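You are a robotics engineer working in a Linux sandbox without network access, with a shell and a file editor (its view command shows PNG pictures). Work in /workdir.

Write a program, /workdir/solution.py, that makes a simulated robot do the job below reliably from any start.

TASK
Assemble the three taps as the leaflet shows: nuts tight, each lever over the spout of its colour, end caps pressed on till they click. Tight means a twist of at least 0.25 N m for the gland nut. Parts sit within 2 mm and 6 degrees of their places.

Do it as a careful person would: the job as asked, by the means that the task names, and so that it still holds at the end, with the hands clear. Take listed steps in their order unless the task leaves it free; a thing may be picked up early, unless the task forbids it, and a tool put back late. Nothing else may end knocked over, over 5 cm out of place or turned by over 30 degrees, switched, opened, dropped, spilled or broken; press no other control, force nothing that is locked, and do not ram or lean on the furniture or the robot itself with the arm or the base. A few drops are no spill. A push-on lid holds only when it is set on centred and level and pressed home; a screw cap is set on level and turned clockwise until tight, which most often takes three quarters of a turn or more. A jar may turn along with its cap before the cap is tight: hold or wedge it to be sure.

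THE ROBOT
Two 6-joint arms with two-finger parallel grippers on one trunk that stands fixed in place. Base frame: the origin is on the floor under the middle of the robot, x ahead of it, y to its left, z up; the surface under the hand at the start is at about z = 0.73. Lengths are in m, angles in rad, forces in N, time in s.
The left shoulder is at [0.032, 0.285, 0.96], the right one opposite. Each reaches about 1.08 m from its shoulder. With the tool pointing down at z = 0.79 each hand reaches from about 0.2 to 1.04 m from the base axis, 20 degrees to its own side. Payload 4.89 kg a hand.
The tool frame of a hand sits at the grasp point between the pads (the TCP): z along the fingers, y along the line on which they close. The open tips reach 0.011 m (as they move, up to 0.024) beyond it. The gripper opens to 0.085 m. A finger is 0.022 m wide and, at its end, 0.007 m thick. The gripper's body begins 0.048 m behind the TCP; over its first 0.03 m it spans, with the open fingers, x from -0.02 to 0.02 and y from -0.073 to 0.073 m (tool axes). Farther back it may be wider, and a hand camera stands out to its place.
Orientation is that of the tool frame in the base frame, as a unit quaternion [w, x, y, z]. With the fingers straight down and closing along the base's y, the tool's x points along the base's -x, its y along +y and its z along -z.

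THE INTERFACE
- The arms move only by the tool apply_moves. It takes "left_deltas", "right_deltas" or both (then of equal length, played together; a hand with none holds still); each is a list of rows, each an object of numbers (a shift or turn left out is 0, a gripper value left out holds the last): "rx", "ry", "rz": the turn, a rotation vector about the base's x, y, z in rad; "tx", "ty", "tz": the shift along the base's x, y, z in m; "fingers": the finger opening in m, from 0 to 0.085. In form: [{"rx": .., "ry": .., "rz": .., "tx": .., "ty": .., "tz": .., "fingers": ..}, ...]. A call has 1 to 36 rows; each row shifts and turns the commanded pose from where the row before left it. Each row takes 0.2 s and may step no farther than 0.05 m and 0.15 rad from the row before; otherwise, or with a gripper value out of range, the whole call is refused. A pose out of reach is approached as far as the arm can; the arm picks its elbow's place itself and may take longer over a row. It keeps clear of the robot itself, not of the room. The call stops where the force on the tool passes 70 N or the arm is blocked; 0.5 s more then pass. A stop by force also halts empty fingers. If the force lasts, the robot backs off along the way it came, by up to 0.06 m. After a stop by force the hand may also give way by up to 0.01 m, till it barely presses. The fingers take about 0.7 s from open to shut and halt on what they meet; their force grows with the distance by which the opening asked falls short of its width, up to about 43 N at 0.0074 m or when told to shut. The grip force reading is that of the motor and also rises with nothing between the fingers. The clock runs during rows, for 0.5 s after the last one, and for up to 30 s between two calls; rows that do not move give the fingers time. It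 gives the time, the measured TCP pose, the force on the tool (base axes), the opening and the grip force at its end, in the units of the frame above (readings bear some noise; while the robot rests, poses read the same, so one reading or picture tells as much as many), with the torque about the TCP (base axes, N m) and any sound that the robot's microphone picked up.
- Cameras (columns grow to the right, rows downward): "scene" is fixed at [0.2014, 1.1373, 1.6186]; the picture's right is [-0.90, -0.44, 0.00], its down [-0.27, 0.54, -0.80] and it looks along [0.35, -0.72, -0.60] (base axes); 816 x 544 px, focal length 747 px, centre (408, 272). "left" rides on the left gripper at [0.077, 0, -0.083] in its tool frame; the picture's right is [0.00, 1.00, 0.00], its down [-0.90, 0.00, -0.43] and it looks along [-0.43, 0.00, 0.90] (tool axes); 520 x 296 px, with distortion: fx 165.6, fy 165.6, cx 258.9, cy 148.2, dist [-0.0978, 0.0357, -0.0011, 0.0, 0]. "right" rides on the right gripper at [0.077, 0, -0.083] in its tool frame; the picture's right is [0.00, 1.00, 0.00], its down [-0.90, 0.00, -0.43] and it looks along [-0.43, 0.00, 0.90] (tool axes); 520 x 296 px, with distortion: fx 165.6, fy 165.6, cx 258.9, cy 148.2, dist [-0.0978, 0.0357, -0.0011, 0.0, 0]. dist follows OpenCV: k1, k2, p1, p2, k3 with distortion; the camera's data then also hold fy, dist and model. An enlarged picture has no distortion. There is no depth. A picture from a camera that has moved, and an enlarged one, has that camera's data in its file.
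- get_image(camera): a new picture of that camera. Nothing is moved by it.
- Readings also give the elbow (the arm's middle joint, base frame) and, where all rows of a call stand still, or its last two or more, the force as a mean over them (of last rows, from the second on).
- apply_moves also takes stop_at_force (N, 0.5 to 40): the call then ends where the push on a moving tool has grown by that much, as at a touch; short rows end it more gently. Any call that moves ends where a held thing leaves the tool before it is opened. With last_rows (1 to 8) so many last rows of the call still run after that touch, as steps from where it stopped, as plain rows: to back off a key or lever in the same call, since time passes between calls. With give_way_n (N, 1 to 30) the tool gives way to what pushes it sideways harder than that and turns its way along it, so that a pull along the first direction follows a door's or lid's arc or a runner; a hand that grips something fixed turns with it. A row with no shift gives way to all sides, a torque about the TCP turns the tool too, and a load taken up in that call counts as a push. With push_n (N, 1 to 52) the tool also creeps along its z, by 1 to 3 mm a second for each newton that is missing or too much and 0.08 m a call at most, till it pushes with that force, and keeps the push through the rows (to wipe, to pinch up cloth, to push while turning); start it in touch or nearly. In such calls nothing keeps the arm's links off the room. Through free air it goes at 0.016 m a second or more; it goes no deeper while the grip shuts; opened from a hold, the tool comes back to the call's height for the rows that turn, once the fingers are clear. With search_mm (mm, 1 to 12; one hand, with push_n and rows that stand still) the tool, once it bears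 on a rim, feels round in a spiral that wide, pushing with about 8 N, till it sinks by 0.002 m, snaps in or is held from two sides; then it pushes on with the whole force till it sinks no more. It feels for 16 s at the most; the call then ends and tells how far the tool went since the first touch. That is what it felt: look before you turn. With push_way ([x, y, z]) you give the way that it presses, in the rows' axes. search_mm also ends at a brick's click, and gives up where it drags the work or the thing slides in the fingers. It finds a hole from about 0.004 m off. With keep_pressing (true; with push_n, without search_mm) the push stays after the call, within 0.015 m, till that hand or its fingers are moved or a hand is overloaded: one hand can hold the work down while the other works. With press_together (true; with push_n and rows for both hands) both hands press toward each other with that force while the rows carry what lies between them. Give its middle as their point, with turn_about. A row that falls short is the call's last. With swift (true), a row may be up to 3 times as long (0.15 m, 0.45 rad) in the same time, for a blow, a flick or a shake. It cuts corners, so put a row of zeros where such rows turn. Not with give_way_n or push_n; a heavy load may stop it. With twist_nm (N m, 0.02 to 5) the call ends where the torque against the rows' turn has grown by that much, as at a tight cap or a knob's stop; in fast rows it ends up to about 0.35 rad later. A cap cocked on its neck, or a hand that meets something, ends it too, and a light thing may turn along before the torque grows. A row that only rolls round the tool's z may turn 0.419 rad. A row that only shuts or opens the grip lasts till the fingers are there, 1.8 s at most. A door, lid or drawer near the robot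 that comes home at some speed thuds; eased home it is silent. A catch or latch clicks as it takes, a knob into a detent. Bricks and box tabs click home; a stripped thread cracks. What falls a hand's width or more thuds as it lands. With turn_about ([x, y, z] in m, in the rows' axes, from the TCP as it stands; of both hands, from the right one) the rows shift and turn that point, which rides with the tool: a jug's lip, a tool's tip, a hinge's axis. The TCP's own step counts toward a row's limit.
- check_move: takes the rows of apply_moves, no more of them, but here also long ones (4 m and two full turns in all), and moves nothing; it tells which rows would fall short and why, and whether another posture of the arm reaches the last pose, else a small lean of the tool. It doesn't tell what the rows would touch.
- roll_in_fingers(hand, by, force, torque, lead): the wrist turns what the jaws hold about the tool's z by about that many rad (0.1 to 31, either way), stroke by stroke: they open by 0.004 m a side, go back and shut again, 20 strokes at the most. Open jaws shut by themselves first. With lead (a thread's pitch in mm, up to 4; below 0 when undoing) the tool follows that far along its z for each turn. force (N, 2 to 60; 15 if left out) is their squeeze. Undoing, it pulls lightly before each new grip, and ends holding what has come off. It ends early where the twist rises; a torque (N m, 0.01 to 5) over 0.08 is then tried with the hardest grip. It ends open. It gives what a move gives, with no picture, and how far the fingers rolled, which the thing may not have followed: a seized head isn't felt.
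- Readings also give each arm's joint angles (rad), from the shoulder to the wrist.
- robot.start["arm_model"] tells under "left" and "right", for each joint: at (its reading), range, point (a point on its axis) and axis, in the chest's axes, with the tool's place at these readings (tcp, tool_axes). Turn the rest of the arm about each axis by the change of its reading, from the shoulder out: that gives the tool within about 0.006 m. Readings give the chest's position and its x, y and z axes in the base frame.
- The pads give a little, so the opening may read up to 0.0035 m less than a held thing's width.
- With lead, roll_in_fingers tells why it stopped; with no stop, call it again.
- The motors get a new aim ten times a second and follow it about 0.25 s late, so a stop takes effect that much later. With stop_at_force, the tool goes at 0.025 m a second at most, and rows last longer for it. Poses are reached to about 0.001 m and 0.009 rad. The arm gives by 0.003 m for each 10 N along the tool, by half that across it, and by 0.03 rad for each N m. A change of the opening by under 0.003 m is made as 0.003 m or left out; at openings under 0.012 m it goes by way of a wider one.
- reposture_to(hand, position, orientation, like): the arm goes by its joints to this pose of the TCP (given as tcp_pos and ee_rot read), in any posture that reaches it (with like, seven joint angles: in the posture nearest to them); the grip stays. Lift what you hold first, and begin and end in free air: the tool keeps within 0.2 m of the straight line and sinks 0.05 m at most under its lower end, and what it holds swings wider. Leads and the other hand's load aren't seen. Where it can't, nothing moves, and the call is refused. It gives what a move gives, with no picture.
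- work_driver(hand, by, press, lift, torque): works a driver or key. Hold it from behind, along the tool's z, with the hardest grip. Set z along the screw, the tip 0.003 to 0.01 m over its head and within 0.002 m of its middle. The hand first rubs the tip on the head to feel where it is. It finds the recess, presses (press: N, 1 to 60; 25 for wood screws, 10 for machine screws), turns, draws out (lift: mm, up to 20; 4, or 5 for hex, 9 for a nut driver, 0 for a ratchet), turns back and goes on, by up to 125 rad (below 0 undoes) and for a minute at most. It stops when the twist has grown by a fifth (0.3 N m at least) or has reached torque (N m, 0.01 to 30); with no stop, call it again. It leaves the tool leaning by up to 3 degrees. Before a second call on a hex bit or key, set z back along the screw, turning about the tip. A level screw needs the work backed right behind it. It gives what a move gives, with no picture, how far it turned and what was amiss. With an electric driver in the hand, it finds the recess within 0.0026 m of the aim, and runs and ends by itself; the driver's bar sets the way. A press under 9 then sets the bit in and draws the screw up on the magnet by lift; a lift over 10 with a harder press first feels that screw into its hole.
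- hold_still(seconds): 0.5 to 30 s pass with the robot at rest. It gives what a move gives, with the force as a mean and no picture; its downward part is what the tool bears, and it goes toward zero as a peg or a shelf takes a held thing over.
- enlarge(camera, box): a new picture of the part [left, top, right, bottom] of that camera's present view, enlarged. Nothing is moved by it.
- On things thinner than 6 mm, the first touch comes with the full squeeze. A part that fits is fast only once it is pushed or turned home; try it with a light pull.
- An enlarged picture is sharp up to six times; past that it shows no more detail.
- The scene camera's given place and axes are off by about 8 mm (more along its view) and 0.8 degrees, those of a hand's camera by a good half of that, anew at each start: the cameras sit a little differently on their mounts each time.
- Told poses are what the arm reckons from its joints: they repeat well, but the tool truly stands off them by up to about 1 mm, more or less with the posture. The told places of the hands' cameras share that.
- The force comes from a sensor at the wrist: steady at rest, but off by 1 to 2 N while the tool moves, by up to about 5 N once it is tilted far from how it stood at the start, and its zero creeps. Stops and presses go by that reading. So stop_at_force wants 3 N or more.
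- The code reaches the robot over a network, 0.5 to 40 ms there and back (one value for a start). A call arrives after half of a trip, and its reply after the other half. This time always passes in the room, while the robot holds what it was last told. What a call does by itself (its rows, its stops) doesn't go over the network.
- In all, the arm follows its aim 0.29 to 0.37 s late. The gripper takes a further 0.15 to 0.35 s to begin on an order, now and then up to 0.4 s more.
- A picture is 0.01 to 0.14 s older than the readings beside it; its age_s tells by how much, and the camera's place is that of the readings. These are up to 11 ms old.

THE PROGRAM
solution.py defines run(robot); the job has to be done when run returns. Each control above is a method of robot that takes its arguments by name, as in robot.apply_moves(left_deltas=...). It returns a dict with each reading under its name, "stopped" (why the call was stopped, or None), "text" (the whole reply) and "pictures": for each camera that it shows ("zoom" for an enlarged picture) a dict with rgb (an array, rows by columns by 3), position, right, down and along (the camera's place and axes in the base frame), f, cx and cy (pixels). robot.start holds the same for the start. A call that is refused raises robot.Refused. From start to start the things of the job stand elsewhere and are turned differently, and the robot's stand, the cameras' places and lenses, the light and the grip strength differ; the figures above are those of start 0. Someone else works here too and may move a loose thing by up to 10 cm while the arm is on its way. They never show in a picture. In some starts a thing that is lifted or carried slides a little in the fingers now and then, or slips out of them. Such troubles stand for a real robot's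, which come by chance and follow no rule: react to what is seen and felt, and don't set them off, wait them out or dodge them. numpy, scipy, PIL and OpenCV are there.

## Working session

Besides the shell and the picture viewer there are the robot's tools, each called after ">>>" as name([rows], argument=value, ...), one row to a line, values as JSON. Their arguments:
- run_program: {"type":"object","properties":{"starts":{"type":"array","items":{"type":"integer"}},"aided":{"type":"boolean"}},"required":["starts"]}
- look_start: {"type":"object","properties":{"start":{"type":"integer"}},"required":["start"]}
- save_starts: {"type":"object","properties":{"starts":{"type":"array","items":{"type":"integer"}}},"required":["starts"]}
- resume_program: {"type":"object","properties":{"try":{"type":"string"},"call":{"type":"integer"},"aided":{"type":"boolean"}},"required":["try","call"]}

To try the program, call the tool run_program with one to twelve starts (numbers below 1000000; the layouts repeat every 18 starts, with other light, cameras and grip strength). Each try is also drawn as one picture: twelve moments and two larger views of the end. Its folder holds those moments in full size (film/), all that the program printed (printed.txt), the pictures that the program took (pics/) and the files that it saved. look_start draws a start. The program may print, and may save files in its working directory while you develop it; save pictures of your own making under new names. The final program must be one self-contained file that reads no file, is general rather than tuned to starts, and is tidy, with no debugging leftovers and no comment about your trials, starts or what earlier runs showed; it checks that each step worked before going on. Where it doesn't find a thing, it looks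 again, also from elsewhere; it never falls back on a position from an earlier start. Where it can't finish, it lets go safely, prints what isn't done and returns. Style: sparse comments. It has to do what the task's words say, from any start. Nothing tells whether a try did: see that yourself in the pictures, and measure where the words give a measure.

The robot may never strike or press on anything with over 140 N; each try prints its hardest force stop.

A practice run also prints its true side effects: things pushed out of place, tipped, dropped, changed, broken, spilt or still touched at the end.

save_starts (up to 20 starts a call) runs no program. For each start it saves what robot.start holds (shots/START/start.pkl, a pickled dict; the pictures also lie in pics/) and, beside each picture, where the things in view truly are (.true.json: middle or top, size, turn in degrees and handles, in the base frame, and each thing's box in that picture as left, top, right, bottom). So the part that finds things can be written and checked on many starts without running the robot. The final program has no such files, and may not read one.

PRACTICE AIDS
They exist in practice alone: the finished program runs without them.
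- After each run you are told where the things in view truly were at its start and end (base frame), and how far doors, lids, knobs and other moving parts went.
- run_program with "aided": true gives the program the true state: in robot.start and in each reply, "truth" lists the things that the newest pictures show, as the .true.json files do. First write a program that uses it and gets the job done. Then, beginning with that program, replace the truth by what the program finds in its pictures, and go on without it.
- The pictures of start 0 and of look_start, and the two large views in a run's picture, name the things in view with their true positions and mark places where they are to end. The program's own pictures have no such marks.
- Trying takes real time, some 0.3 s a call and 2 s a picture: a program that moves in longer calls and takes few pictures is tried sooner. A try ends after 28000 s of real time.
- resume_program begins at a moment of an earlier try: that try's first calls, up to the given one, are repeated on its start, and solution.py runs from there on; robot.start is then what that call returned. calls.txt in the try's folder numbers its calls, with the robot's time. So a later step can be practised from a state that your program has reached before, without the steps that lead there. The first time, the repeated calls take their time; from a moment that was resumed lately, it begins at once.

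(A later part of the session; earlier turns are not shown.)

```bash
cd /workdir && cat src/35_parts.py
```

```text
# ---------------------------------------------------------------- the parts

TABLE, MAT_TOP, PLATE_TOP, RIM_TOP = 0.730, 0.7375, 0.7463, 0.8253
PITCH = 0.095
FLIP = turn([math.pi, 0, 0])
ON_SIDE = turn([0, math.pi / 2, 0])


def leanings(*angles):
    return [np.eye(3)] + [turn(angle * DEG * along(k * 45 * DEG)) for angle in angles for k in range(8)]


def headings(axes, count, span=2 * math.pi):
    return [spin(k * span / count) @ axes for k in range(count)]


class Kind:
    """A sort of part, measured in mm.

    width and waist: where the pads hold it; seat: its foot's height over the rim once it is fitted;
    usual: the agreement of a good fit; face: points that show its colour;
    rests and upsets: the common ways for it to lie, and those after a fall.
    """

    def __init__(self, name, shape, width, waist, seat, usual, face, rests=None, upsets=None):
        self.name, self.shape, self.usual, self.keyed = name, shape, usual, rests is not None
        self.width, self.waist, self.seat, self.face = width * MM, np.array(waist) * MM, seat * MM, np.array(face) * MM
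        self.rests = leanings(25) if rests is None else rests
        self.upsets = [FLIP] + headings(ON_SIDE, 16) if upsets is None else upsets
        self.height = shape.points[:, 2].max()
        self.girth = max(self.width, 2 * shape.tubes[:, 1].max(initial=0))
        self.middle = (shape.points.min(0) + shape.points.max(0)) / 2
        self.size = np.linalg.norm(shape.points - self.middle, axis=1).max()

    def hold(self, T):
        """The width between the pads and the point midway between them, for a pose T in the tool's axes."""
        if self.shape is LEVER and abs(T[1, 1]) > 0.7:
            return 0.0655, np.array([0, -0.01935, self.waist.mean()])
        return self.width, self.waist.mean() * UP


KINDS = CARTRIDGES, RINGS, NUTS, COLLARS, LEVERS, CAPS = (
    Kind("cartridge", CARTRIDGE, 15.8, (28.5, 50), -27.3, 0.52, [(0, 0, z) for z in range(44, 64, 3)],
         headings(np.eye(3), 4, math.pi) + headings(turn([0, 92 * DEG, 0]) @ spin(60 * DEG), 48), []),
    Kind("sealing ring", RING, 28.5, (0, 7.5), 0, 0.74, arc(12, 7.6), upsets=headings(ON_SIDE, 8, math.pi)),
    Kind("gland nut", NUT, 43, (1, 19), -7, 0.8, arc(15, 19.8)),
    Kind("collar", COLLAR, 38, (0, 8), 12.5, 0.7, arc(11.7, 11)),
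    Kind("lever", LEVER, 27, (0, 13), 24.7, 0.78, [(x, y, 4) for x in (-5.5, 0, 5.5) for y in range(-45, 10, 5)],
         headings(np.eye(3), 48), headings(ON_SIDE, 48)),
    Kind("end cap", CAP, 19.4, (0, 9), 38.5, 0.9, arc(4, 10.8), upsets=[FLIP]))
STACKS = list(itertools.accumulate(KINDS, lambda stack, kind: stack.under(kind.shape, kind.seat), initial=HOUSING))


class Part:
    """A loose part as the views show it."""

    def __init__(self, kind, T, views):
        self.kind, self.T = kind, T
        self.score = agreement(kind.shape, T, views) / kind.usual
        standing = not kind.keyed and abs(T[2, 2]) < 0.5
        face = colours(views, self.core() + 0.45 * kind.width * UP if standing else carry(T, kind.face))
        around = colours(views, self.middle + arc(kind.size / MM + 6, 0) * MM)
        self.tint = tint(np.median(face, 0))
        self.shade = np.median(face.max(1)) / np.median(around.max(1))
        self.mottle = np.percentile(np.abs(tint(face) - self.tint).sum(1), 60)
        self.warmth = max(np.percentile(warmth(face), [20, 80]), key=abs)

    @property
    def middle(self):
        return carry(self.T, self.kind.middle)

    @property
    def tilt(self):
        return between(self.T[:3, 2], UP)

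    @property
    def colour(self):
        return "orange" if self.warmth > 0.19 else "blue" if self.warmth < -0.12 else "white"

    def looks_right(self):
        brass, green = brassy(self.tint), greenish(self.tint, 0.06)
        if self.kind is LEVERS:
            return (self.mottle < 0.15 or self.score > 0.85) and not green
        if self.kind in (CARTRIDGES, NUTS):
            return brass
        return not brass and not green and (self.kind is not RINGS or self.shade < 0.8)

    def core(self):
        ends = [[0, 0, 0.007], [0, -0.045, 0.007]] if self.kind is LEVERS else [[0, 0, 0], [0, 0, self.kind.height]]
        return carry(self.T, np.linspace(*ends, 8))

    def shown_by(self, views):
        core = self.core()
        return [view for view in views if view.shows(view.pixel(core), 45).all() and unhidden(core, view.eye, view.hiders).all()]

    def overlaps(self, other):
        gaps = np.linalg.norm(self.core()[:, None, :2] - other.core()[:, :2], axis=2)
        return gaps.min() < 0.35 * (self.kind.girth + other.kind.girth)


def colours(views, points):
    return np.vstack([view.sample(view.pixel(points)[None])[0] for view in views]) + 2


def shine(view, middle):
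    """How much brighter the top of a cap on its side is than all round it."""
    top = np.percentile(colours([view], middle + np.vstack([arc(r, 6) for r in (1, 3, 5, 7)]) * MM).max(1), 95)
    return (top - np.percentile(colours([view], middle + arc(19, -6) * MM).max(1), 85)) / (top + 10)


def tint(colour):
    """The shares of red, green and blue."""
    return colour / colour.sum(-1, keepdims=True)


def warmth(colour):
    return tint(colour) @ [1, 0, -1]


def greenish(colour, by=0.045):
    return tint(colour)[..., 1] - tint(colour)[..., ::2].max(-1) > by


def brassy(colour):
    return (warmth(colour) > 0.1) & (tint(colour) @ [0, 1, -1] > 0.06)


# ---------------------------------------------------------------- searching from above

STEP = 1.4 * MM


def stencil(shape, T):
    """The shape's edges from above, in layers: the height and the kernel of each."""
    points, ways = shape.edges(T, 0.35 * UP)
    flat = np.linalg.norm(ways[:, :2], axis=1) > 0.7
    points, ways = points[flat], ways[flat]
    weights = doubled(ways[:, 1::-1] * [1, -1] / np.linalg.norm(ways[:, :2], axis=1)[:, None]) / len(points)
    layer = (points[:, 2].max() - points[:, 2]) // (0.016 if np.ptp(points[:, 2]) > 0.04 else 1)
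    half = math.ceil(np.abs(points[:, :2]).max() / STEP) + 1
    layers = []
    for inside in (layer == k for k in set(layer)):
        kernel = np.zeros((2 * half + 1,) * 2, np.complex64)
        np.add.at(kernel, tuple(np.rint(points[inside, 1::-1].T / STEP).astype(int) + half), weights[inside])
        layers.append((points[inside, 2].mean(), np.dstack([kernel.real, -kernel.imag])))
    return T, layers


@functools.cache
def stencils(kind, upset):
    poses = [pose(-axes @ kind.middle * [1, 1, 0] - (kind.shape.points @ axes[2]).min() * UP, axes)
             for axes in (kind.upsets if upset else kind.rests)]
    return [stencil(kind.shape, T) for T in poses]


class Plan:
    """A view redrawn as if from straight above."""

    def __init__(self, view):
        self.view, self.fields = view, {}
        corners = view.on_level(view.size * np.array([[0, 0], [1, 0], [0, 1], [1, 1]]), MAT_TOP)[:, :2]
        middle = view.on_level(view.size / 2, MAT_TOP)[:2]
        corners = np.clip(corners, middle - 0.3, middle + 0.3)
        self.grid = np.dstack(np.meshgrid(*(np.arange(a, b, STEP) for a, b in zip(corners.min(0), corners.max(0)))))

    def image(self, z):
        uv = self.view.pixel(np.dstack([self.grid, np.full(self.grid.shape[:2], z)]))
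        return self.view.sample(uv), self.view.shows(uv)

    def field(self, z):
        level = round(z / 0.004)
        if level not in self.fields:
            image, valid = self.image(level * 0.004)
            field = edge_field(image, valid) * valid
            self.fields[level] = np.dstack([field.real, field.imag])
        return self.fields[level]

    def green(self):
        """The points that the mat covers."""
        image, valid = self.image(MAT_TOP)
        mask = (valid & greenish(cv2.blur(image, (3, 3)) + 4)).astype(np.uint8)
        mask = cv2.morphologyEx(mask, cv2.MORPH_OPEN, np.ones((13, 13)))
        _, labels, stats, _ = cv2.connectedComponentsWithStats(mask)
        return self.grid[(mask > 0) & (stats[labels, cv2.CC_STAT_AREA] > 0.15 * mask.sum())]

    def contrast(self, z, size):
        """How far things of about this radius stand out from their surroundings, which a straight edge does not."""
        image = np.clip(self.image(z)[0], 0, 255).astype(np.uint8)
        usual = cv2.medianBlur(image, 4 * round(size / STEP) + 1).astype(np.float32)
        return np.abs(image - usual).max(2) / (np.maximum(image, usual).max(2) + 10)

    def patches(self, mask, least, most, allowed):
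        """The middles of the mask's compact patches, for a range of areas in square mm."""
        _, _, stats, middles = cv2.connectedComponentsWithStats(mask.astype(np.uint8))
        areas, lengths = stats[:, cv2.CC_STAT_AREA] * (STEP / MM) ** 2, stats[:, 2:4].max(1) * STEP / MM
        cells = [(round(v), round(u)) for u, v in middles[(areas > least) & (areas < most) & (lengths ** 2 < 6 * areas)]]
        return [self.grid[cell] for cell in cells if allowed[cell]]

    def spindles(self, floor, allowed):
        """Poses of standing cartridges, one under each small patch of brass."""
        image, valid = self.image(floor + 0.054)
        return [pose([*place, floor]) for place in self.patches(valid & brassy(cv2.blur(image, (3, 3)) + 2), 80, 900, allowed)]

    def glints(self, floor, allowed):
        """Poses of caps on their sides, which mirror the floor and so show only as small bright patches."""
        image, valid = self.image(floor + 0.016)
        mask = valid & (self.contrast(floor + 0.016, CAPS.size) > 0.2) & ~greenish(image + 2)
        return [pose(np.r_[place, floor] - ON_SIDE @ CAPS.middle, ON_SIDE) for place in self.patches(mask, 50, 400, allowed)]

    def peaks(self, patterns, floor, count, allowed=True):
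        """The likeliest poses of a shape that lies on the floor as one of the stencils shows it."""
        best, which = np.full(self.grid.shape[:2], -1, np.float32), np.zeros(self.grid.shape[:2], int)
        for index, (_, layers) in enumerate(patterns if np.any(allowed) else []):
            heat = 0
            for height, kernel in layers:
                padded = cv2.copyMakeBorder(self.field(floor + height), *[len(kernel) // 2] * 4, cv2.BORDER_CONSTANT)
                heat = heat + cv2.matchTemplate(padded, kernel, cv2.TM_CCORR)
            which[heat > best] = index
            best = np.maximum(best, heat)
        found, best = [], best * allowed
        while len(found) < count and best.max() > 0.17:
            at = np.unravel_index(best.argmax(), best.shape)
            found.append(shifted(patterns[which[at]][0], np.r_[self.grid[at], floor]))
            cv2.circle(best, (int(at[1]), int(at[0])), round(0.016 / STEP), -1, -1)
        return found


class Mat:
    """The mat's rectangle, whose x axis runs across it away from the robot, and the bar on it."""

    def __init__(self, points):
        self.bar = None
        self.fit(points)

    def fit(self, points):
        centre, _, angle = cv2.minAreaRect(points.astype(np.float32))
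        self.T = pose([*centre, MAT_TOP], spin(wrapped(angle * DEG, math.pi / 2)))
        self.half = np.abs((points - centre) @ self.T[:2, :2]).max(0)

    def local(self, points):
        return (points[..., :2] - self.T[:2, 3]) @ self.T[:2, :2]

    def beyond(self, points):
        """How far the points lie outside the mat."""
        return (np.abs(self.local(points)) - self.half).max(-1)

    def floor(self, points):
        level = np.where(self.beyond(points) < 0.002, MAT_TOP, TABLE)
        if self.bar is not None:
            local = (points[..., :2] - self.bar[:2, 3]) @ self.bar[:2, :2]
            level = np.where(((local > PLATE[:2, 0]) & (local < PLATE[:2, 1])).all(-1), PLATE_TOP, level)
        return level

    def rests(self, kind, T):
        """The poses like T in which a part can lie there: level, or sloping off an edge."""
        middle = carry(T, kind.middle)
        if abs(T[2, 2]) > 0.5:
            T = turned(T, aligning(T[:3, 2], UP * np.sign(T[2, 2])), middle)
        low = carry(T, kind.shape.points)[:, 2].min()
        poses = [shifted(T, (self.floor(middle) - low) * UP)]
        local = self.local(middle)
        for axis in (0, 1):
            if -0.008 < abs(local[axis]) - self.half[axis] < kind.size + 0.004 and not (kind is CARTRIDGES and T[2, 2] > 0.5):
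                hinge = np.cross(UP, self.T[:3, axis] * np.sign(local[axis]))
                for slope in (9, 16, 23, 30):
                    sloping = turned(T, turn(hinge * slope * DEG), middle)
                    poses.append(shifted(sloping, (TABLE - carry(sloping, kind.shape.points)[:, 2].min()) * UP))
        return poses


def turnings(kind, T, flips=True):
    """The pose, and those that look much like it from above."""
    middle = carry(T, kind.middle)
    if kind is CARTRIDGES:
        return [T @ pose(axes=axes) for axes in headings(np.eye(3), 12, math.pi)]
    if kind is CAPS and abs(T[2, 2]) < 0.5:
        return [turned(T, axes, middle) for axes in headings(np.eye(3), 24)]
    if flips and kind not in (RINGS, LEVERS) or abs(T[2, 2]) < 0.5:
        return [T, turned(T, turn(math.pi * T[:3, 1]), middle)]
    return [T]


def spot(view, bench):
    """The parts still needed that the view may show; those that fell may also lie on the bar's plate."""
    plan, parts = Plan(view), []
    for kind in filter(bench.needed, KINDS):
        fallen = kind in bench.fallen
        for floor in [MAT_TOP - 0.002] + [PLATE_TOP] * fallen:
            allowed = bench.vacant(plan.grid, floor, kind.height, view.eye)
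            peaks = plan.peaks(stencils(kind, False), floor, 8, allowed)
            if kind is CARTRIDGES:
                peaks += plan.spindles(floor, allowed)
            elif fallen:
                marked = cv2.blur(plan.contrast(floor + 0.01, kind.size), (round(kind.size / STEP),) * 2) > 0.1
                peaks += plan.peaks(stencils(kind, True), floor, 8, allowed & marked)
            for peak in peaks:
                if Part(kind, peak, [view]).looks_right():
                    guesses = [rest for T in turnings(kind, peak, fallen) for rest in bench.mat.rests(kind, T)]
                    play = [0.01, 0.01, 0.002, 0.02, 0.02, 0.1] if peak[2, 2] > 0.5 else [0.004] * 3 + [0.05] * 3
                    parts.append(Part(kind, locate(kind.shape, guesses, [view], 5 * MM, play, 2)[0], [view]))
            for glint in plan.glints(floor, allowed) if kind is CAPS and fallen else []:
                parts.append(Part(kind, bench.mat.rests(kind, glint)[0], [view]))
                parts[-1].score = 0.54 + 0.4 * shine(view, parts[-1].middle)
    return [part for part in parts if part.score > 0.6 and part.looks_right() and not bench.hides(part.middle, part.middle + UP)]


def cross_checked(part, views):
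    """Many edges pass for a small part on its side, so that counts by what all the views of it agree on."""
    views = part.shown_by(views)
    if views:
        T, _ = locate(part.kind.shape, [part.T], views, 3 * MM, [0.003] * 3 + [0.05] * 3)
        part = Part(part.kind, T, views)
    part.score *= 0.85 if len(views) > 1 else 0.7
    return part


def measure(part, views, bench):
    """The part as these close views show it, or None if they do not."""
    kind = part.kind
    guesses = [rest for T in turnings(kind, part.T) for rest in bench.mat.rests(kind, T)]
    if kind is not CARTRIDGES:
        guesses += [turned(guesses[0], axes, part.middle) for axes in leanings(15)[1:]]
    elif part.tilt > 45 * DEG:
        guesses += [turned(T, spin(angle), part.middle) for T in guesses[::3] for angle in (-0.4, -0.2, 0.2, 0.4)]
    T, _ = locate(kind.shape, guesses + [part.T], views, 0.014, [0.02, 0.02, 0.003, 0.15, 0.15, 0.2], 6)
    if abs(T[2, 2]) > math.cos(4 * DEG):
        level = turned(T, aligning(T[:3, 2], UP * np.sign(T[2, 2])), carry(T, kind.middle))
        T = refine(kind.shape, level, views, [0.02, 0.02, 0.003, 1e-4, 1e-4, 0.2], level)
    seen = Part(kind, T, views)
    expected = part.score > 0.8 and apart(seen.middle, part.middle) < 0.002
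    least = 0.45 if expected or kind is CAPS and abs(T[2, 2]) < 0.5 else 0.58
    agreed = min(agreement(kind.shape, T, [view]) for view in views) > 0.78 * least * kind.usual
    return seen if agreed and seen.score > least and seen.looks_right() else None


def centred(kind, T):
    """A part's pose in the tool's axes, once the pads have drawn it square between them."""
    waist = carry(T, kind.hold(T)[1])
    T = turned(T, aligning(T[:3, 2], T[:3, 2] * [1, 0, 1]), waist)
    if kind is LEVERS:
        across = T[:3, np.abs(T[1, :2]).argmax()]
        T = turned(T, aligning(across, across * [0, 1, 0]), waist)
    elif not kind.keyed:
        T = pose(T[:3, 3], frame(np.array([0.0, 1.0, 0.0]), T[:3, 2]))
    return shifted(T, [0, -waist[1], 0])


def measure_held(kind, held, opening, view):
    """The held part's pose in the tool's axes and its agreement; it may have slid or swung since."""
    shape, tool = oval_ring(opening) if kind is RINGS else kind.shape, view.tool
    play = [0.01, 0.01, 0.0008, 0.02, 0.02, 0.05]
    fits = [locate(shape, [tool @ held], [view], reach, play) for reach in (0, 0.002, 0.008)]
    T, score = max(fits, key=lambda fit: fit[1])
    waist = carry(held, kind.hold(held)[1])
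    others = [tool @ shifted(turned(held, turn([0, swing * DEG, 0]), waist), slip * MM * UP)
              for swing in (0, 5, -5, 10, -10, 17, -17, 26, -26) for slip in (0, 2.5, -2.5, 5, 8)]
    other, other_score = locate(shape, others[1:], [view], 0.012, play, 6)
    if other_score > score + 0.04:
        T, score = other, other_score
    return inverse(tool) @ T, score


def rough_mat(picture):
    """The mat as the scene camera shows it."""
    plan = Plan(View(picture, np.zeros(6)))
    plan.grid = np.dstack(np.meshgrid(np.arange(0.3, 1.25, STEP), np.arange(-0.95, 0.95, STEP)))
    return Mat(plan.green())
```

```bash
cd /workdir && cat src/40_arm.py src/30_shapes.py
```

```text
# ---------------------------------------------------------------- one arm with its camera

class Arm:
    def __init__(self, robot, readings, side, mat):
        self.robot, self.readings, self.side = robot, readings, side
        model = robot.start["arm_model"][side]
        chest = pose(readings["chest position"], np.array(readings["chest axes"]).T)
        self.used = [i for i, axis in enumerate(model["axis"]) if any(axis)]
        self.zero = np.array(model["at"])[self.used]
        self.limits = np.array(model["range"])[self.used] + [0.08, -0.08]
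        self.limits[2, 0] += 0.15
        self.hinges = carry(chest, model["point"])[self.used]
        self.hinge_axes = np.array(model["axis"])[self.used] @ chest[:3, :3].T
        self.zero_tool = chest @ pose(model["tcp"], Rotation.from_matrix(np.array(model["tool_axes"]).T).as_matrix())
        self.base = self.hinges[0]
        # Furniture may stand beside the bench, so the wrist keeps to a lane a little wider than the mat.
        ends = mat.T[1, 3] + (mat.half[1] + 0.235) * np.array(SIGNS)
        self.lane = np.sort(np.r_[ends, self.forward(self.joints)[2][1]])[[0, 2]]
        self.rest = pose([self.base[0] + 0.26, self.base[1] * 1.35, TABLE + 0.34], downward(0))
        inward = (shifted(self.rest, [0, -share * self.base[1], 0]) for share in np.arange(0, 1.3, 0.05))
        self.gate = next(filter(self.reaches, inward), self.tool)
        self.parked = False
        self.lens = robot.start["pictures"][side]
        self.camera = inverse(self.tool) @ camera_pose(self.lens)
        self.mount = np.zeros(6)
        self.sounds = []
        self.load = None
        self.calibrated = False

    def reading(self, name):
        return np.array(self.readings[f"{self.side}_{name}"])

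    @property
    def tool(self):
        w, x, y, z = self.reading("ee_rot")
        return pose(self.reading("tcp_pos"), Rotation.from_quat([x, y, z, w]).as_matrix())

    @property
    def opening(self):
        return float(self.reading("opening"))

    @property
    def joints(self):
        return self.reading("joint angles")[self.used]

    def forward(self, joints):
        """The tool's pose at these joint angles, its Jacobian and the wrist's place."""
        T, hinges, axes = np.eye(4), [], []
        for hinge, axis, angle in zip(self.hinges, self.hinge_axes, joints - self.zero):
            hinges.append(carry(T, hinge))
            axes.append(T[:3, :3] @ axis)
            T = T @ turned(np.eye(4), turn(axis * angle), hinge)
        T = T @ self.zero_tool
        return T, np.c_[np.cross(axes, T[:3, 3] - np.array(hinges)), axes].T, hinges[3]

    def solve(self, goal):
        """The joint angles for this pose, or None where it is out of easy reach."""
        joints = self.zero.copy()
        joints[0] += self.hinge_axes[0, 2] * (heading(goal[:3, 3] - self.base)
                                              - heading(self.zero_tool[:3, 3] - self.base))
        joints[5] += turn_vector(inverse(self.forward(joints)[0]) @ goal)[2] * self.roll_sign
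        for _ in range(25):
            T, jacobian, wrist = self.forward(joints)
            error = np.r_[goal[:3, 3] - T[:3, 3], turn_vector(goal[:3, :3] @ T[:3, :3].T)]
            if np.abs(error).max() < 1e-4:
                joints[5] = wrapped(joints[5])
                inside = ((joints > self.limits[:, 0]) & (joints < self.limits[:, 1])).all()
                return joints if inside and 0.4 < joints[4] < 2.75 and self.lane[0] <= wrist[1] <= self.lane[1] else None
            step = np.linalg.solve(jacobian.T @ jacobian + 1e-5 * np.eye(6), jacobian.T @ error)
            joints += step / max(1, np.abs(step).max() / 0.5)
            joints[2] = max(joints[2], 0.1)
        return None

    @property
    def roll_sign(self):
        return np.sign(self.hinge_axes[5] @ self.zero_tool[:3, 2])

    def reaches(self, *goals):
        return all(self.solve(goal) is not None for goal in goals)

    def within_reach(self, T):
        """The pose, drawn toward the arm's base until the arm gets there."""
        inward = along(heading(self.base - T[:3, 3]))
        nearer = (shifted(T, back * inward) for back in np.r_[0:0.04:0.004, 0.04:0.4:0.015])
        return next((T for T in nearer if self.reaches(T)), T)

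    def outward(self, point):
        return heading(point - self.base)

    def askew(self, tool):
        """How far the hand is turned from facing away from the arm's base."""
        return abs(wrapped(facing_of(tool) - self.outward(tool[:3, 3])))

    def call(self, control, **arguments):
        reply = getattr(self.robot, control)(**arguments)
        self.readings.update(reply)
        self.sounds += re.findall(r"^heard: (.*)", reply["text"], re.MULTILINE)
        return reply

    def rows(self, rows, **options):
        """Plays the rows; tells why they were stopped, if they were."""
        for first in range(0, len(rows), 36):
            stopped = self.call("apply_moves", **{f"{self.side}_deltas": rows[first:first + 36]}, **options)["stopped"]
            if stopped:
                return stopped
        return None

    def course(self, goals, stride):
        """For each goal, the poses on a straight line to it, turning the way that the wrist allows."""
        legs, T, joints = [], self.tool, self.joints
        for goal in goals:
            ahead = self.solve(goal)
            way = goal[:3, 3] - T[:3, 3]
            relative = T[:3, :3].T @ goal[:3, :3]
            swing = aligning(UP, relative[:, 2])
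            roll = turn_vector(swing.T @ relative)[2]
            if ahead is not None:
                by_joint = (ahead[5] - joints[5]) * self.roll_sign
                roll += 2 * math.pi * round((by_joint - roll) / (2 * math.pi))
                joints = ahead
            swing = turn_vector(swing)
            count = math.ceil(max(np.linalg.norm(way) / stride, math.hypot(roll, *swing) / 0.14, 1))
            legs.append([pose(T[:3, 3] + way * share, T[:3, :3] @ turn(swing * share) @ spin(roll * share))
                         for share in np.arange(count + 1) / count])
            T = goal
        return legs

    def go(self, *goals, stride=0.04, fingers=None, **options):
        """Moves through the goals, with a short halt at each."""
        legs = [[row(b[:3, 3] - a[:3, 3], turn_vector(b @ inverse(a))) for a, b in itertools.pairwise(leg)] + [row()]
                for leg in self.course(goals, stride)]
        if fingers is not None:
            legs[len(legs) // 2][0]["fingers"] = fingers
        return self.rows(sum(legs, []) + [row()] * (stride > 0.01), **options)

    def follow(self, route, fingers=None):
        """Moves through free air."""
        stride = 0.025 if self.load else 0.04
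        stopped = self.go(*route, stride=stride, fingers=fingers)
        if not stopped and np.linalg.norm((self.tool - route[-1])[:3, 3]) > 0.003:
            stopped = self.go(route[-1], stride=stride)
        if stopped:
            raise Trouble(f"the {self.side} arm was stopped: {stopped}")

    def touch(self, way, force=5.0):
        """Feels its way that far; tells whether something stopped it."""
        return bool(self.go(shifted(self.tool, way), stride=0.003, stop_at_force=force))

    def push(self, force, **options):
        self.rows([row()] * 5, push_n=force, push_way=[0, 0, -1], **options)

    def settle(self, goal, point):
        """Goes to the goal and trims what is left of the error at `point`, given in the tool's axes."""
        self.go(goal)
        for _ in range(3):
            error = carry(goal, point) - carry(self.tool, point)
            if np.linalg.norm(error[:2]) < 0.35 * MM:
                break
            self.rows([row(error + 2 * MM * UP), row(-2 * MM * UP)])

    def grip(self, opening):
        for _ in range(3):
            if not self.rows([{"fingers": float(np.clip(opening, 0, 0.085))}]):
                break
        return self.opening

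    def holds(self):
        return bool(self.load) and self.grips() and -0.005 < self.opening - self.load.width < 0.003

    def grips(self):
        return self.opening > 0.003 and self.reading("gripper_force") > 1

    def box(self, tool, points):
        """The part of the camera's picture that holds these points, were the tool there."""
        x, y, z = carry(inverse(tool @ self.camera @ pose(self.mount[:3], turn(self.mount[3:]))), points).T
        x, y = x / np.maximum(z, 1e-3), y / np.maximum(z, 1e-3)
        k1, k2 = self.lens["dist"][:2]
        squared = np.minimum(x * x + y * y, 3)
        bend = self.lens["f"] * (1 + k1 * squared + k2 * squared ** 2)
        u, v = self.lens["cx"] + bend * x, self.lens["cy"] + bend * y
        return np.array([u.min(), v.min(), u.max(), v.max()])

    def sees(self, tool, point, radius):
        """Whether the point and its surroundings lie in the clear part of the picture, were the tool there."""
        camera = tool @ self.camera
        ray = point - camera[:3, 3]
        box = self.box(tool, point + radius * np.r_[camera[:3, :2].T, -camera[:3, :2].T])
        height, width = self.lens["rgb"].shape[:2]
        framed = box[0] > 0.15 * width and box[1] > 0 and box[2] < 0.85 * width and box[3] < 0.68 * height
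        return framed and between(ray, -UP) < 55 * DEG

    def look(self, point, radius):
        """An enlarged picture of what lies within `radius` of the point."""
        camera = self.tool @ self.camera
        box = self.box(self.tool, point + radius * np.r_[camera[:3, :2].T, -camera[:3, :2].T])
        size = np.array(self.lens["rgb"].shape[1::-1])
        half = np.minimum(size / 2, size * max((box[2:] - box[:2]) / size / 2))
        middle = np.clip((box[:2] + box[2:]) / 2, half, size - half)
        box = np.rint(np.r_[middle - half, middle + half]).astype(int).tolist()
        view = View(self.robot.enlarge(camera=self.side, box=box)["pictures"]["zoom"], self.mount, self.camera)
        view.hiders += self.hiders(view.tool)
        return view

    def hiders(self, tool):
        held = [(self.load.kind.shape, tool @ self.load.T)] if self.load else []
        return [(fingers(self.opening), tool)] + held

    def bulk(self, opening):
        """Boxes round the hand and what it holds."""
        if not self.load:
            return hand(opening)
        points = carry(self.load.T, self.load.kind.shape.points)
        return np.r_[hand(opening), [np.c_[points.min(0), points.max(0)]]]

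    def eye(self, tool):
        return (tool @ self.camera)[:3, 3]


def tip_reach(opening):
    """How far the fingertips reach beyond the TCP."""
    return np.interp(opening / MM, [0, 18, 30, 44, 60, 85], [24, 24.2, 23.5, 21.6, 18.6, 11]) * MM


def fingers(opening):
    inner, tip = opening / MM / 2 + 0.5, tip_reach(opening) / MM
    return Shape(blocks=[(-12, 12, *sorted((side * inner, side * (inner + 14))), tip - 70, tip + 0.5) for side in SIGNS])


def hand(opening):
    """Boxes, in the tool's axes, that hold the fingers, the gripper, its camera and the wrist."""
    half = opening / MM / 2
    tiers = [(11, half + 8, 24), (12, half + 15, 6), (14, half + 24, -12), (20, 73, -35), (48, 48, -75), (68, 68, -170)]
    boxes = [(-x, x, -y, y, -320, z) for x, y, z in tiers] + [(0, 100, -25, 25, -135, -62)]
    return np.reshape(boxes, (-1, 3, 2)) * MM


def row(shift=(0, 0, 0), rotation=(0, 0, 0)):
    return dict(zip(("tx", "ty", "tz", "rx", "ry", "rz"), map(float, (*shift, *rotation))))


# ---------------------------------------------------------------- the things' shapes (given in mm)

class Shape:
    """Edges to look for, and the solids that can hide them.

    tubes: (inner radius, outer radius, z0, z1); blocks: (x0, x1, y0, y1, z0, z1);
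    lines: polylines; walls: (radius, z0, z1), whose outline depends on the view.
    """

    def __init__(self, tubes=(), blocks=(), lines=(), walls=()):
        self.tubes = np.array(tubes, float).reshape(-1, 4) * MM
        self.blocks = np.array(blocks, float).reshape(-1, 3, 2) * MM
        self.walls = np.array(walls, float).reshape(-1, 3) * MM
        self.points, self.ways = np.zeros((2, 0, 3))
        for line in lines:
            for a, b in itertools.pairwise(np.array(line, float)):
                length = np.linalg.norm(b - a)
                count = max(1, round(length))
                shares = (np.arange(count)[:, None] + 0.5) / count
                self.points = np.r_[self.points, (a + shares * (b - a)) * MM]
                self.ways = np.r_[self.ways, [(b - a) / length] * count]
        self.least = max(20, len(self.points) // 4)

    def under(self, other, z):
        """This shape with another one standing on it, its foot at height z."""
        both = Shape()
        both.tubes = np.r_[self.tubes, other.tubes + [0, 0, z, z]]
        both.blocks = np.r_[self.blocks, other.blocks + z * UP[:, None]]
        both.walls = np.r_[self.walls, other.walls + [0, z, z]]
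        both.points, both.ways = np.r_[self.points, other.points + z * UP], np.r_[self.ways, other.ways]
        both.least = other.least
        return both

    def handicap(self, T):
        """An upturned nut or collar shows fewer edges and is the easier fit, so it has to fit clearly better."""
        return 0.86 if T[2, 2] < -0.5 and self is not CAP else 1.0

    def hides(self, points, eye):
        """Whether the solids lie between each point and the eye, all in the shape's axes."""
        rays = eye - points
        rays /= np.linalg.norm(rays, axis=1)[:, None]
        hidden = np.zeros(len(points), bool)
        skin = 0.25 * MM
        with np.errstate(divide="ignore", invalid="ignore"):
            for block in self.blocks:
                ends = np.sort((block + [skin, -skin] - points[..., None]) / rays[..., None], 2)
                hidden |= np.maximum(ends[..., 0].max(1), 0) < ends[..., 1].min(1)
            flat = (rays[:, :2] ** 2).sum(1)
            nearest = -(points[:, :2] * rays[:, :2]).sum(1) / flat
            for inner, outer, z0, z1 in self.tubes:
                ends = np.sort((np.array([z0 + skin, z1 - skin]) - points[:, 2:]) / rays[:, 2:], 1)
                ends[:, 0] = np.maximum(ends[:, 0], 0)
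                ranges = np.c_[ends, np.clip(nearest, ends[:, 0], ends[:, 1])]
                radii = np.linalg.norm(points[:, None, :2] + ranges[..., None] * rays[:, None, :2], axis=2)
                hidden |= (ends[:, 0] < ends[:, 1]) & (radii.min(1) < outer - skin) & (radii.max(1) > inner + skin)
        return hidden

    def edges(self, T, eye):
        eye = carry(inverse(T), eye)
        points, ways = [self.points], [self.ways]
        for radius, z0, z1 in self.walls:
            if math.hypot(*eye[:2]) > 1.5 * radius:
                heights = np.arange(z0 + MM / 2, z1, MM)[:, None]
                for side in (-1, 1):
                    angle = heading(eye) + side * math.acos(radius / math.hypot(*eye[:2]))
                    points.append(radius * along(angle) + heights * UP)
                    ways.append(np.tile(UP, (len(heights), 1)))
        points, ways = np.vstack(points), np.vstack(ways)
        seen = ~self.hides(points, eye)
        return carry(T, points[seen]), ways[seen] @ T[:3, :3].T


def arc(radius, z, first=0.0, last=360.0, centre=(0, 0)):
    angles = np.radians(np.linspace(first, last, 2 + round(abs(last - first) * DEG * radius)))
    return np.c_[centre[0] + radius * np.cos(angles), centre[1] + radius * np.sin(angles), np.full_like(angles, z)]


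def rectangle(x0, x1, y0, y1, z):
    return [(x0, y0, z), (x1, y0, z), (x1, y1, z), (x0, y1, z), (x0, y0, z)]


def lever_outline(z):
    half = np.r_[[(0, 13.4, z)], arc(6.1, z, 90, 0, (7.3, 7.3)), arc(2.8, z, 0, -90, (10.6, -10.7)),
                 [(7.5, -13.5, z)], arc(5.5, z, 0, -90, (2, -46.6)), [(0, -52.1, z)]]
    return [half, half * [-1, 1, 1]]


SIGNS = (-1, 1)
SPINDLE = ([arc(7.9, 50), arc(7.1, 51.3), rectangle(-3.8, 3.8, -3.8, 3.8, 64.9), arc(2, 72.7)]
           + [[(3.8 * a, 3.8 * b, 51.3), (3.8 * a, 3.8 * b, 64.9)] for a in SIGNS for b in SIGNS])
LUGS = ([[(12 * a, -2.3, z), (15.6 * a, -2.3, z), (15.6 * a, 2.3, z), (12 * a, 2.3, z)]
         for a in SIGNS for z in (21.5, 25.7)]
        + [[(15.6 * a, 2.3 * b, 21.5), (15.6 * a, 2.3 * b, 25.7)] for a in SIGNS for b in SIGNS])
RING_EDGES = [arc(14.5, 0.4), arc(14.5, 7.3), arc(9.6, 7.8), arc(8.7, 6.7), arc(8.7, 0.8)]

# Each part has its origin in the middle of its foot; the lever's is under its socket, with the handle along -y.
CARTRIDGE = Shape(tubes=[(0, 11.8, 0, 26.2), (0, 7.9, 26, 50.5), (0, 2.8, 64.5, 72.4)],
                  blocks=[(-3.8, 3.8, -3.8, 3.8, 50, 64.9), (-15.6, 15.6, -2.3, 2.3, 21.5, 25.7)],
                  lines=[arc(11.8, 0), arc(11.8, 26.2), arc(7.9, 26.3)] + SPINDLE + LUGS,
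                  walls=[(11.8, 0, 26), (7.9, 26.5, 50), (2.8, 65, 71)])
RING = Shape(tubes=[(8.9, 14.5, 0, 7.6)], walls=[(14.5, 0.5, 7)], lines=RING_EDGES)
NUT = Shape(tubes=[(8.9, 21.2, 16.5, 20), (17, 21.4, 0, 17)], walls=[(21.7, 0.5, 17)],
            lines=[arc(21.1, 19.8), arc(8.9, 19.8), arc(21.6, 0.4), arc(17, 0)])
COLLAR = Shape(tubes=[(8.6, 19, 0, 8), (8.6, 14.9, 7, 11)], walls=[(19, 0.5, 7.5)],
               lines=[arc(8.6, 11), arc(14.9, 11), arc(19, 7.9), arc(19, 0), arc(8.8, 0)])
LEVER = Shape(blocks=[(-13.4, 13.4, -10.7, 7.3, 0, 13.3), (-11.4, 11.4, -13, 11.4, 0, 13.3),
                      (-7.5, 7.5, -46.6, 13.4, 0, 13.3), (-5.5, 5.5, -51, 0, 0, 13.3)],
              lines=lever_outline(0.3) + lever_outline(13.3))
CAP = Shape(tubes=[(0, 9.5, 0, 9.2), (0, 8, 9, 10.8)], walls=[(9.6, 0.5, 9)],
            lines=[arc(8, 10.8), arc(9.6, 9.2), arc(9.3, 0), arc(4.05, 0)])
# A housing's origin is in the middle of its rim, with the slots along x and the spout along -y.
HOUSING = Shape(tubes=[(13.75, 16.5, -13, 0), (12.6, 19, -60, -13)],
                lines=[arc(r, 0, a + 16, a + 164) for r in (16.5, 13.75) for a in (0, 180)])
# The bar's origin is that of its middle housing; its blocks are the plate, pipe, brackets, housings and spouts.
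BAR = Shape(blocks=[(-165, 165, -76, 44, -88, -79), (-172, 172, -14, 14, -88, -50)]
            + [(x - 8, x + 8, -22, 22, -88, -42) for x in (-140, 140)]
            + [(x - 19, x + 19, -19, 19, -88, -13) for x in (-95, 0, 95)]
            + [(x - 10, x + 10, -70, 0, -70, -28) for x in (-95, 0, 95)])
PLATE = BAR.blocks[0]


def oval_ring(width):
    """The ring, squeezed to this width along y."""
    return Shape(tubes=[(8.9, 13, 0, 7.6)], lines=[edge * [1, width / 0.029, 1] for edge in RING_EDGES])
```

```bash
cd /workdir && sed -n 215,240p src/60_job.py; cat dev/fake.py dev/show.py dev/mkresume.py dev/trace.py dev/build.sh; grep -n "collar" runs/027_start219/trace.txt | tail -40 | cut -c1-220
```

```text
        play = [0.001, 0.001, 0.004, 0.03, 0.03, 0.1]
        guesses = [tap @ pose(height * UP) for height in np.arange(kind.seat, entry(kind), 0.004)]
        low, high = (Part(kind, locate(kind.shape, some, views, 0.005, play)[0], views) for some in (guesses[:1], guesses[1:]))
        part = high if high.score > low.score + 0.05 else low
        for view in views:
            view.hiders.pop()
        there = part.score > 0.6 and apart(part.T[:3, 3], tap[:3, 3]) < 0.005
        return part if there and showing_through(stack, below, views, (kind.shape, part.T)) < 0.38 else None

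    def examine_tap(self, index):
        arm, tap = self.worker, self.bench.taps[index]
        kind = KINDS[self.bench.stages[index]]
        top = carry(tap, (kind.seat + kind.height) * UP)
        tool = arm.within_reach(pose(tap[:3, 3] + 0.105 * UP, downward(arm.outward(top))))
        return self.on_tap(index, self.two_views(arm, top, kind.size + 0.025, tool, 0.07))

    # ------------------------------------------------------------ taking and setting down

    def pick(self, arm, part, grasp, rise=0.012):
        kind, hover = part.kind, above(grasp, part)
        self.travel(arm, hover, grasp.opening)
        self.bench.failed_grasps.append(grasp.tool)
        if abs(arm.opening - grasp.opening) > 0.003:
            arm.grip(grasp.opening)
        if arm.go(grasp.tool, stride=0.004, stop_at_force=5):
            arm.go(arm.tool @ pose(-MM * UP))
import sys; sys.path.insert(0,'/workdir/dev')
from util import *
class R:
    Refused=KeyError
def mkpart(kind,T,colour=0):
    p=Part.__new__(Part); p.kind=kind; p.T=T; p.score=1; p.warmth=colour; return p
def mkjob(layout,taps,mat,span):
    r=R(); r.start=pickle.load(open(f'/workdir/shots/{layout}/start.pkl','rb'))
    j=Job(r); b=j.bench
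    b.mat.T=pose([*mat,MAT_TOP]); b.mat.half=np.array([.175,.4595]); b.leaflet_span=span
    b.set_taps(np.array(taps)); return j
import sys,re; sys.path.insert(0,'/workdir/dev')
from util import *
run,pat=sys.argv[1:3]; a=int(sys.argv[3]) if len(sys.argv)>3 else 0; n=int(sys.argv[4]) if len(sys.argv)>4 else 12
L=loadlog(glob.glob(f'/workdir/runs/{run}*/log.pkl')[0],lambda t:re.search(pat,t))
ims=[]
for k,(t,s,T,vs) in enumerate(L):
    for v in vs: ims.append((k,t,s,T,v))
print(len(L),len(ims))
ims=[label(overlay(v,[(s,T)],1,330),f'{k} {t}') for k,t,s,T,v in (ims[a:a+n] if a+n else ims[a:])]
msheet(ims,4)
"""mkresume.py RUN 'stages' [x y ...]: builds solution.py that goes on from a resumed moment (dev only)"""
import sys,re,subprocess
run,stages=sys.argv[1:3]; pts=[float(x) for x in sys.argv[3:]]
tr=open(f'/workdir/runs/{run}/trace.txt').read()
num=lambda s:[float(x)*1e-3 for x in s.split()]
m={}
for side,a,b in re.findall(r'calibrated (\w+) \[(.*?)\] \[(.*?)\]',tr): m[side]=(num(a),num(b))
mat=re.findall(r'mat \[(.*?)\] \[(.*?)\] leaflet \[(.*?)\]',tr)[-1]
col=re.findall(r"(?:find_bar True|colours) .*?(\['.*?'\])",tr)[0]
tp=re.findall(r"colours .* taps \[(.*?)\]",tr)
if tp and 'slid bar' not in tr: m['left']=(m['left'][0],num(tp[0]))
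open('/tmp/resume.py','w').write(f'''

def run(robot):
    mat = Mat(np.array([[0, 0], [1, 1], [0, 1.]])); mat.T = pose([*{num(mat[0])}, MAT_TOP]); mat.half = np.array({num(mat[1])}) / 2
    G['rough_mat'] = lambda p: mat
    robot.start['pictures']['scene'] = None
    for cam in ('left', 'right'): robot.start['pictures'][cam] = robot.get_image(camera=cam)['pictures'][cam]
    job = Job(robot); b = job.bench
    b.leaflet_span = {num(mat[2])}; b.colours = {col}; b.stages = {stages}
    b.set_taps(np.reshape({m['left'][1]}, (3, 3)))
    for arm, mount in zip(job.arms, ({m['left'][0]}, {m['right'][0]})):
        arm.mount[:] = mount; arm.calibrated = True; arm.parked = arm.tool[0, 3] < 0.45
    pts = np.reshape({pts}, (-1, 2))
    def survey(attempt):
        del job.survey
        for p in pts: job.search(np.r_[p, MAT_TOP], 0)
        if not len(pts): job.survey(0)
    job.survey = survey
    try: job.assemble()
    finally: job.finish()
''')
subprocess.run(['/workdir/dev/build.sh','dev/trace.py','/tmp/resume.py'])


# ---- dev tracing
import pickle, time, traceback
np.set_printoptions(precision=1, suppress=True, linewidth=200, legacy='1.25')
LOG = []; JOB = []; T0 = time.time()
def dbg(*a):
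    with open('trace.txt', 'a') as f: print('%6.0f' % (JOB[0].arms[0].readings['clock'] if JOB else 0), *a, file=f)
def keep(tag, shape, T, views):
    with open('log.pkl', 'ab') as f:
        pickle.dump((tag, shape.__dict__, T, [{**v.__dict__, 'smooth': None, 'fields': {}, 'rgb': v.rgb.astype(np.uint8), 'hiders': [(h.__dict__, p) for h, p in v.hiders]} for v in views]), f)
def pp(p): return '%s %s tilt%.0f yaw%.0f s%.2f w%.2f sh%.2f' % (p.kind.name, p.middle * 1000, p.tilt / DEG, heading(p.T[:3, 0]) / DEG, p.score, p.warmth, p.shade)
def wrap(owner, name, after=None, before=None):
    f = owner[name] if isinstance(owner, dict) else getattr(owner, name)
    def g(*a, **k):
        if before: before(*a, **k)
        r = f(*a, **k)
        if after: after(r, *a, **k)
        return r
    if isinstance(owner, dict): owner[name] = g
    else: setattr(owner, name, g)
G = globals(); LAST = {}
wrap(G, 'locate', lambda r, shape, guesses, views, *a: LAST.update(r=r, shape=shape, guess=guesses[0], views=views))
def last(tag):
    keep(tag, LAST['shape'], LAST['r'][0], LAST['views']); o = inverse(LAST['guess']) @ LAST['r'][0]
    return 'off %s rot %s score %.2f' % (o[:3, 3] * 1000, turn_vector(o) / DEG, LAST['r'][1])
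wrap(Job, '__init__', lambda r, s, robot: JOB.append(s))
wrap(Job, 'calibrate', lambda r, s, arm, marks: dbg('calibrated', arm.side, arm.mount * 1000, r.ravel() * 1000))
def _notes(r, s, views):
    dbg('parts:', len(s.parts), 'mat', s.mat.T[:2, 3] * 1000, s.mat.half * 2000, 'leaflet', np.array(s.leaflet_span) * 1000)
    for p in sorted(s.parts, key=lambda p: KINDS.index(p.kind)): dbg('    ', pp(p))
wrap(Bench, 'note_parts', _notes)
wrap(Bench, 'find_bar', lambda r, s, views: dbg('find_bar', r, s.taps and (s.bar[:3, 3] * 1000, round(heading(s.bar[:3, 0]) / DEG, 1))))
wrap(Bench, 'read_colours', lambda r, s, views: dbg('colours', s.colours, s.bands(np.array([T[:3, 3] for T in s.taps]), views) * 100, s.bands(np.array([T[:3, 3] for T in s.taps])[::-1], views) * 100, 'taps', np.array([T[:3, 3] for T in s.taps]).ravel() * 1000))
def _measure(r, part, views, bench):
    T = r.T if r else LAST['r'][0]; keep('measure ' + part.kind.name + ('' if r else ' FAIL'), part.kind.shape, T, views)
    dbg('  measured', pp(r or Part(part.kind, T, views)), [round(float(agreement(part.kind.shape, T, [v])), 2) for v in views], 'moved %.1f' % (apart(T[:3, 3], part.T[:3, 3]) * 1000), '' if r else 'FAIL')
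wrap(G, 'measure', _measure)
def _held(r, kind, held, opening, view):
    keep('held ' + kind.name, oval_ring(opening) if kind is RINGS else kind.shape, view.tool @ r[0], [view])
    dbg('  held', r[0][:3, 3] * 1000, 'd', (r[0] - held)[:3, 3] * 1000, 'tilt %.1f' % (between(r[0][:3, 2], -UP) / DEG), 'score %.2f' % r[1])
wrap(G, 'measure_held', _held)
wrap(Job, 'mount', before=lambda s, i, p: dbg('MOUNT', KINDS[s.bench.stages[i]].name, i, 'perched' if p else '', 'real %.0f cpu %.0f' % (time.time() - T0, time.process_time())))
wrap(Job, 'pick', before=lambda s, arm, part, g, *a: dbg('  pick', arm.side, 'facing %.0f pitch %.0f open %.0f cost %.2f' % (facing_of(g.tool) / DEG, g.pitch / DEG, g.opening * 1000, g.cost)))
wrap(Job, 'set_down', lambda r, s, arm, tool, *a: dbg('  set down', arm.side, pp(s.bench.parts[-1])))
wrap(Job, 'sight_tap', lambda r, s, i, tool: dbg('  tap', r, last('tap')))
def _on_tap(r, s, i, views):
    for v in views: v.hiders.append((STACKS[s.bench.stages[i]], s.bench.taps[i]))
    k = KINDS[s.bench.stages[i]]; T = r.T if r else LAST['r'][0]; keep('seated ' + k.name + ('' if r else ' FAIL'), k.shape, T, views)
    o = inverse(s.bench.taps[i] @ pose(k.seat * UP)) @ T
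    dbg('  seated' if r else '  seated FAIL', len(views), 'off', o[:3, 3] * 1000, 'rot', turn_vector(o) / DEG, 's%.2f' % Part(k, T, views).score, 'through %.2f' % LAST.pop('through', -9))
wrap(G, 'showing_through', lambda r, *a: LAST.update(through=r))
wrap(Job, 'on_tap', _on_tap)
wrap(Job, 'recover', before=lambda s, t, *a: dbg('TROUBLE', repr(t), '' if isinstance(t, Trouble) else ''.join(traceback.format_exception(t))))
wrap(Job, 'slide_bar', lambda r, s, shift: dbg('slid bar', shift * 1000, s.bench.bar[:3, 3] * 1000))
wrap(Job, 'carry_low', lambda r, s, arm, goal: dbg('  low', arm.tool[:3, 3] * 1000, 'short %.0f' % (apart(arm.tool[:3, 3], goal[:3, 3]) * 1000)))
wrap(Job, 'unload', lambda r, s, arm: dbg('  unloaded', r * 1000))
wrap(Job, 'search', before=lambda s, p, a: dbg('SEARCH', p * 1000, a))
wrap(Job, 'finish', before=lambda s: dbg('FINISH', s.bench.stages, 'real %.0f cpu %.0f' % (time.time() - T0, time.process_time())))
_survey = Job.survey
def survey_(s):
    dbg('SURVEY', s.surveys)
    try: _survey(s)
    except Exception as e: dbg('SURVEY FAILED', ''.join(traceback.format_exception(e))); raise
Job.survey = survey_
def _call(r, arm, control, **k):
    opts = {a: b for a, b in k.items() if not a.endswith('deltas') and a != 'hand'}
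    rows = k.get(arm.side + '_deltas', [])
    extra = [l for l in r['text'].split('\n') if l and not l.startswith(('left_', 'right_', 'chest', 'clock', 'left joints', 'right joints'))]
    if opts or extra or (len(rows) == 1 and list(rows[0]) == ['fingers']):
        s = JOB[0]; foot = ''
        if arm.load and s.bench.taps:
            p = (arm.tool @ arm.load.T)[:3, 3]; t = min(s.bench.taps, key=lambda T: apart(T[:3, 3], p))
            foot = 'foot %s' % ((p - t[:3, 3]) * 1000) if apart(t[:3, 3], p) < 0.02 else 'z %.1f' % (p[2] * 1000)
        else: foot = 'tcp %s' % (arm.tool[:3, 3] * 1000)
        opts.pop('push_way', None)
        dbg('   ', opts or (rows[0] if len(rows) == 1 else 'move'), foot, 'F', arm.reading('wrist_force'), 'o %.1f g %.0f' % (arm.opening * 1000, arm.reading('gripper_force')), [e.replace('the force on the tool changed by as much as was asked; the commanded pose now lies on the row\'s line, as far along as the tool got', 'touch')[:150] for e in extra] or '')
wrap(Arm, 'call', _call)
#!/bin/bash
# build.sh [extra dev files...] : concatenates src (+ extras) into solution.py
cd /workdir; cat src/*.py > dev/lib.py; cat dev/lib.py "$@" > solution.py; python3 -m py_compile solution.py
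615:  1885      collar [781.9 179.2 765.2] tilt88 yaw-0 s0.73 w0.05 sh1.25
616:  1885      collar [1091.5 -579.5  749.1] tilt90 yaw-134 s0.73 w-0.16 sh0.79
617:  1885      collar [706.2  82.9 765.6] tilt91 yaw-90 s0.71 w-0.31 sh0.61
618:  1885      collar [407.8 377.6 749.2] tilt90 yaw-0 s0.70 w0.06 sh1.03
619:  1885      collar [754.8 257.8 765.7] tilt93 yaw180 s0.69 w0.19 sh0.58
620:  1885      collar [ 719.5 -628.5  750.8] tilt81 yaw0 s0.69 w0.29 sh0.80
621:  1885      collar [406.9 345.2 748.8] tilt89 yaw178 s0.69 w0.06 sh0.95
622:  1885      collar [667.8 135.3 766.7] tilt103 yaw0 s0.68 w0.04 sh0.86
623:  1885      collar [ 521.2 -179.   750.4] tilt100 yaw-180 s0.68 w0.05 sh1.76
624:  1885      collar [910.  333.9 748.9] tilt83 yaw-0 s0.67 w0.04 sh0.96
625:  1885      collar [703.6 271.3 765.5] tilt88 yaw90 s0.64 w0.05 sh0.50
626:  1885      collar [918.  173.  747.1] tilt87 yaw-1 s0.63 w0.06 sh1.02
627:  1885      collar [781.9 293.3 765.4] tilt88 yaw0 s0.59 w0.05 sh1.60
628:  1885      collar [670.2  50.2 758. ] tilt84 yaw-179 s0.58 w0.02 sh1.44
629:  1885      collar [883.9 -73.7 758.9] tilt82 yaw180 s0.56 w0.04 sh1.14
630:  1885      collar [ 644.5 -555.6  749.4] tilt94 yaw-2 s0.56 w-0.10 sh1.66
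631:  1885      collar [529.5 526.5 755.4] tilt100 yaw180 s0.55 w0.05 sh1.20
643:  1885 MOUNT collar 2  real 2488 cpu 733
644:  1885 TROUBLE Missing('the collar cannot be taken where it lies', array([0.7, 0.1, 0.8])) 
647:  1926      collar [699.9 118.8 752.2] tilt180 yaw180 s0.99 w-0.15 sh1.82
648:  1926      collar [755.  129.2 766.1] tilt85 yaw0 s0.79 w0.06 sh0.62
649:  1926      collar [754.8  71.6 766.1] tilt85 yaw-0 s0.76 w0.07 sh0.51
650:  1926      collar [1066.1 -556.5  748.7] tilt90 yaw-134 s0.74 w-0.13 sh0.56
651:  1926      collar [1209.   -45.8  735.7] tilt0 yaw-0 s0.74 w0.02 sh0.84
652:  1926      collar [755.2 227.  765.8] tilt86 yaw-180 s0.74 w0.04 sh0.65
653:  1926      collar [1091.5 -579.5  749.1] tilt90 yaw-134 s0.73 w-0.16 sh0.79
654:  1926      collar [706.2  82.9 765.6] tilt91 yaw-90 s0.71 w-0.31 sh0.61
655:  1926      collar [407.8 377.6 749.2] tilt90 yaw-0 s0.70 w0.06 sh1.03
656:  1926      collar [754.8 257.8 765.7] tilt93 yaw180 s0.69 w0.19 sh0.58
657:  1926      collar [ 719.5 -628.5  750.8] tilt81 yaw0 s0.69 w0.29 sh0.80
658:  1926      collar [406.9 345.2 748.8] tilt89 yaw178 s0.69 w0.06 sh0.95
659:  1926      collar [ 521.2 -179.   750.4] tilt100 yaw-180 s0.68 w0.05 sh1.76
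660:  1926      collar [910.  333.9 748.9] tilt83 yaw-0 s0.67 w0.04 sh0.96
661:  1926      collar [703.6 271.3 765.5] tilt88 yaw90 s0.64 w0.05 sh0.50
662:  1926      collar [918.  173.  747.1] tilt87 yaw-1 s0.63 w0.06 sh1.02
663:  1926      collar [705.2 174.2 766.4] tilt88 yaw90 s0.59 w0.14 sh0.50
664:  1926      collar [883.9 -73.7 758.9] tilt82 yaw180 s0.56 w0.04 sh1.14
665:  1926      collar [ 644.5 -555.6  749.4] tilt94 yaw-2 s0.56 w-0.10 sh1.66
666:  1926      collar [529.5 526.5 755.4] tilt100 yaw180 s0.55 w0.05 sh1.20
678:  1926 MOUNT collar 2  real 2536 cpu 765
```

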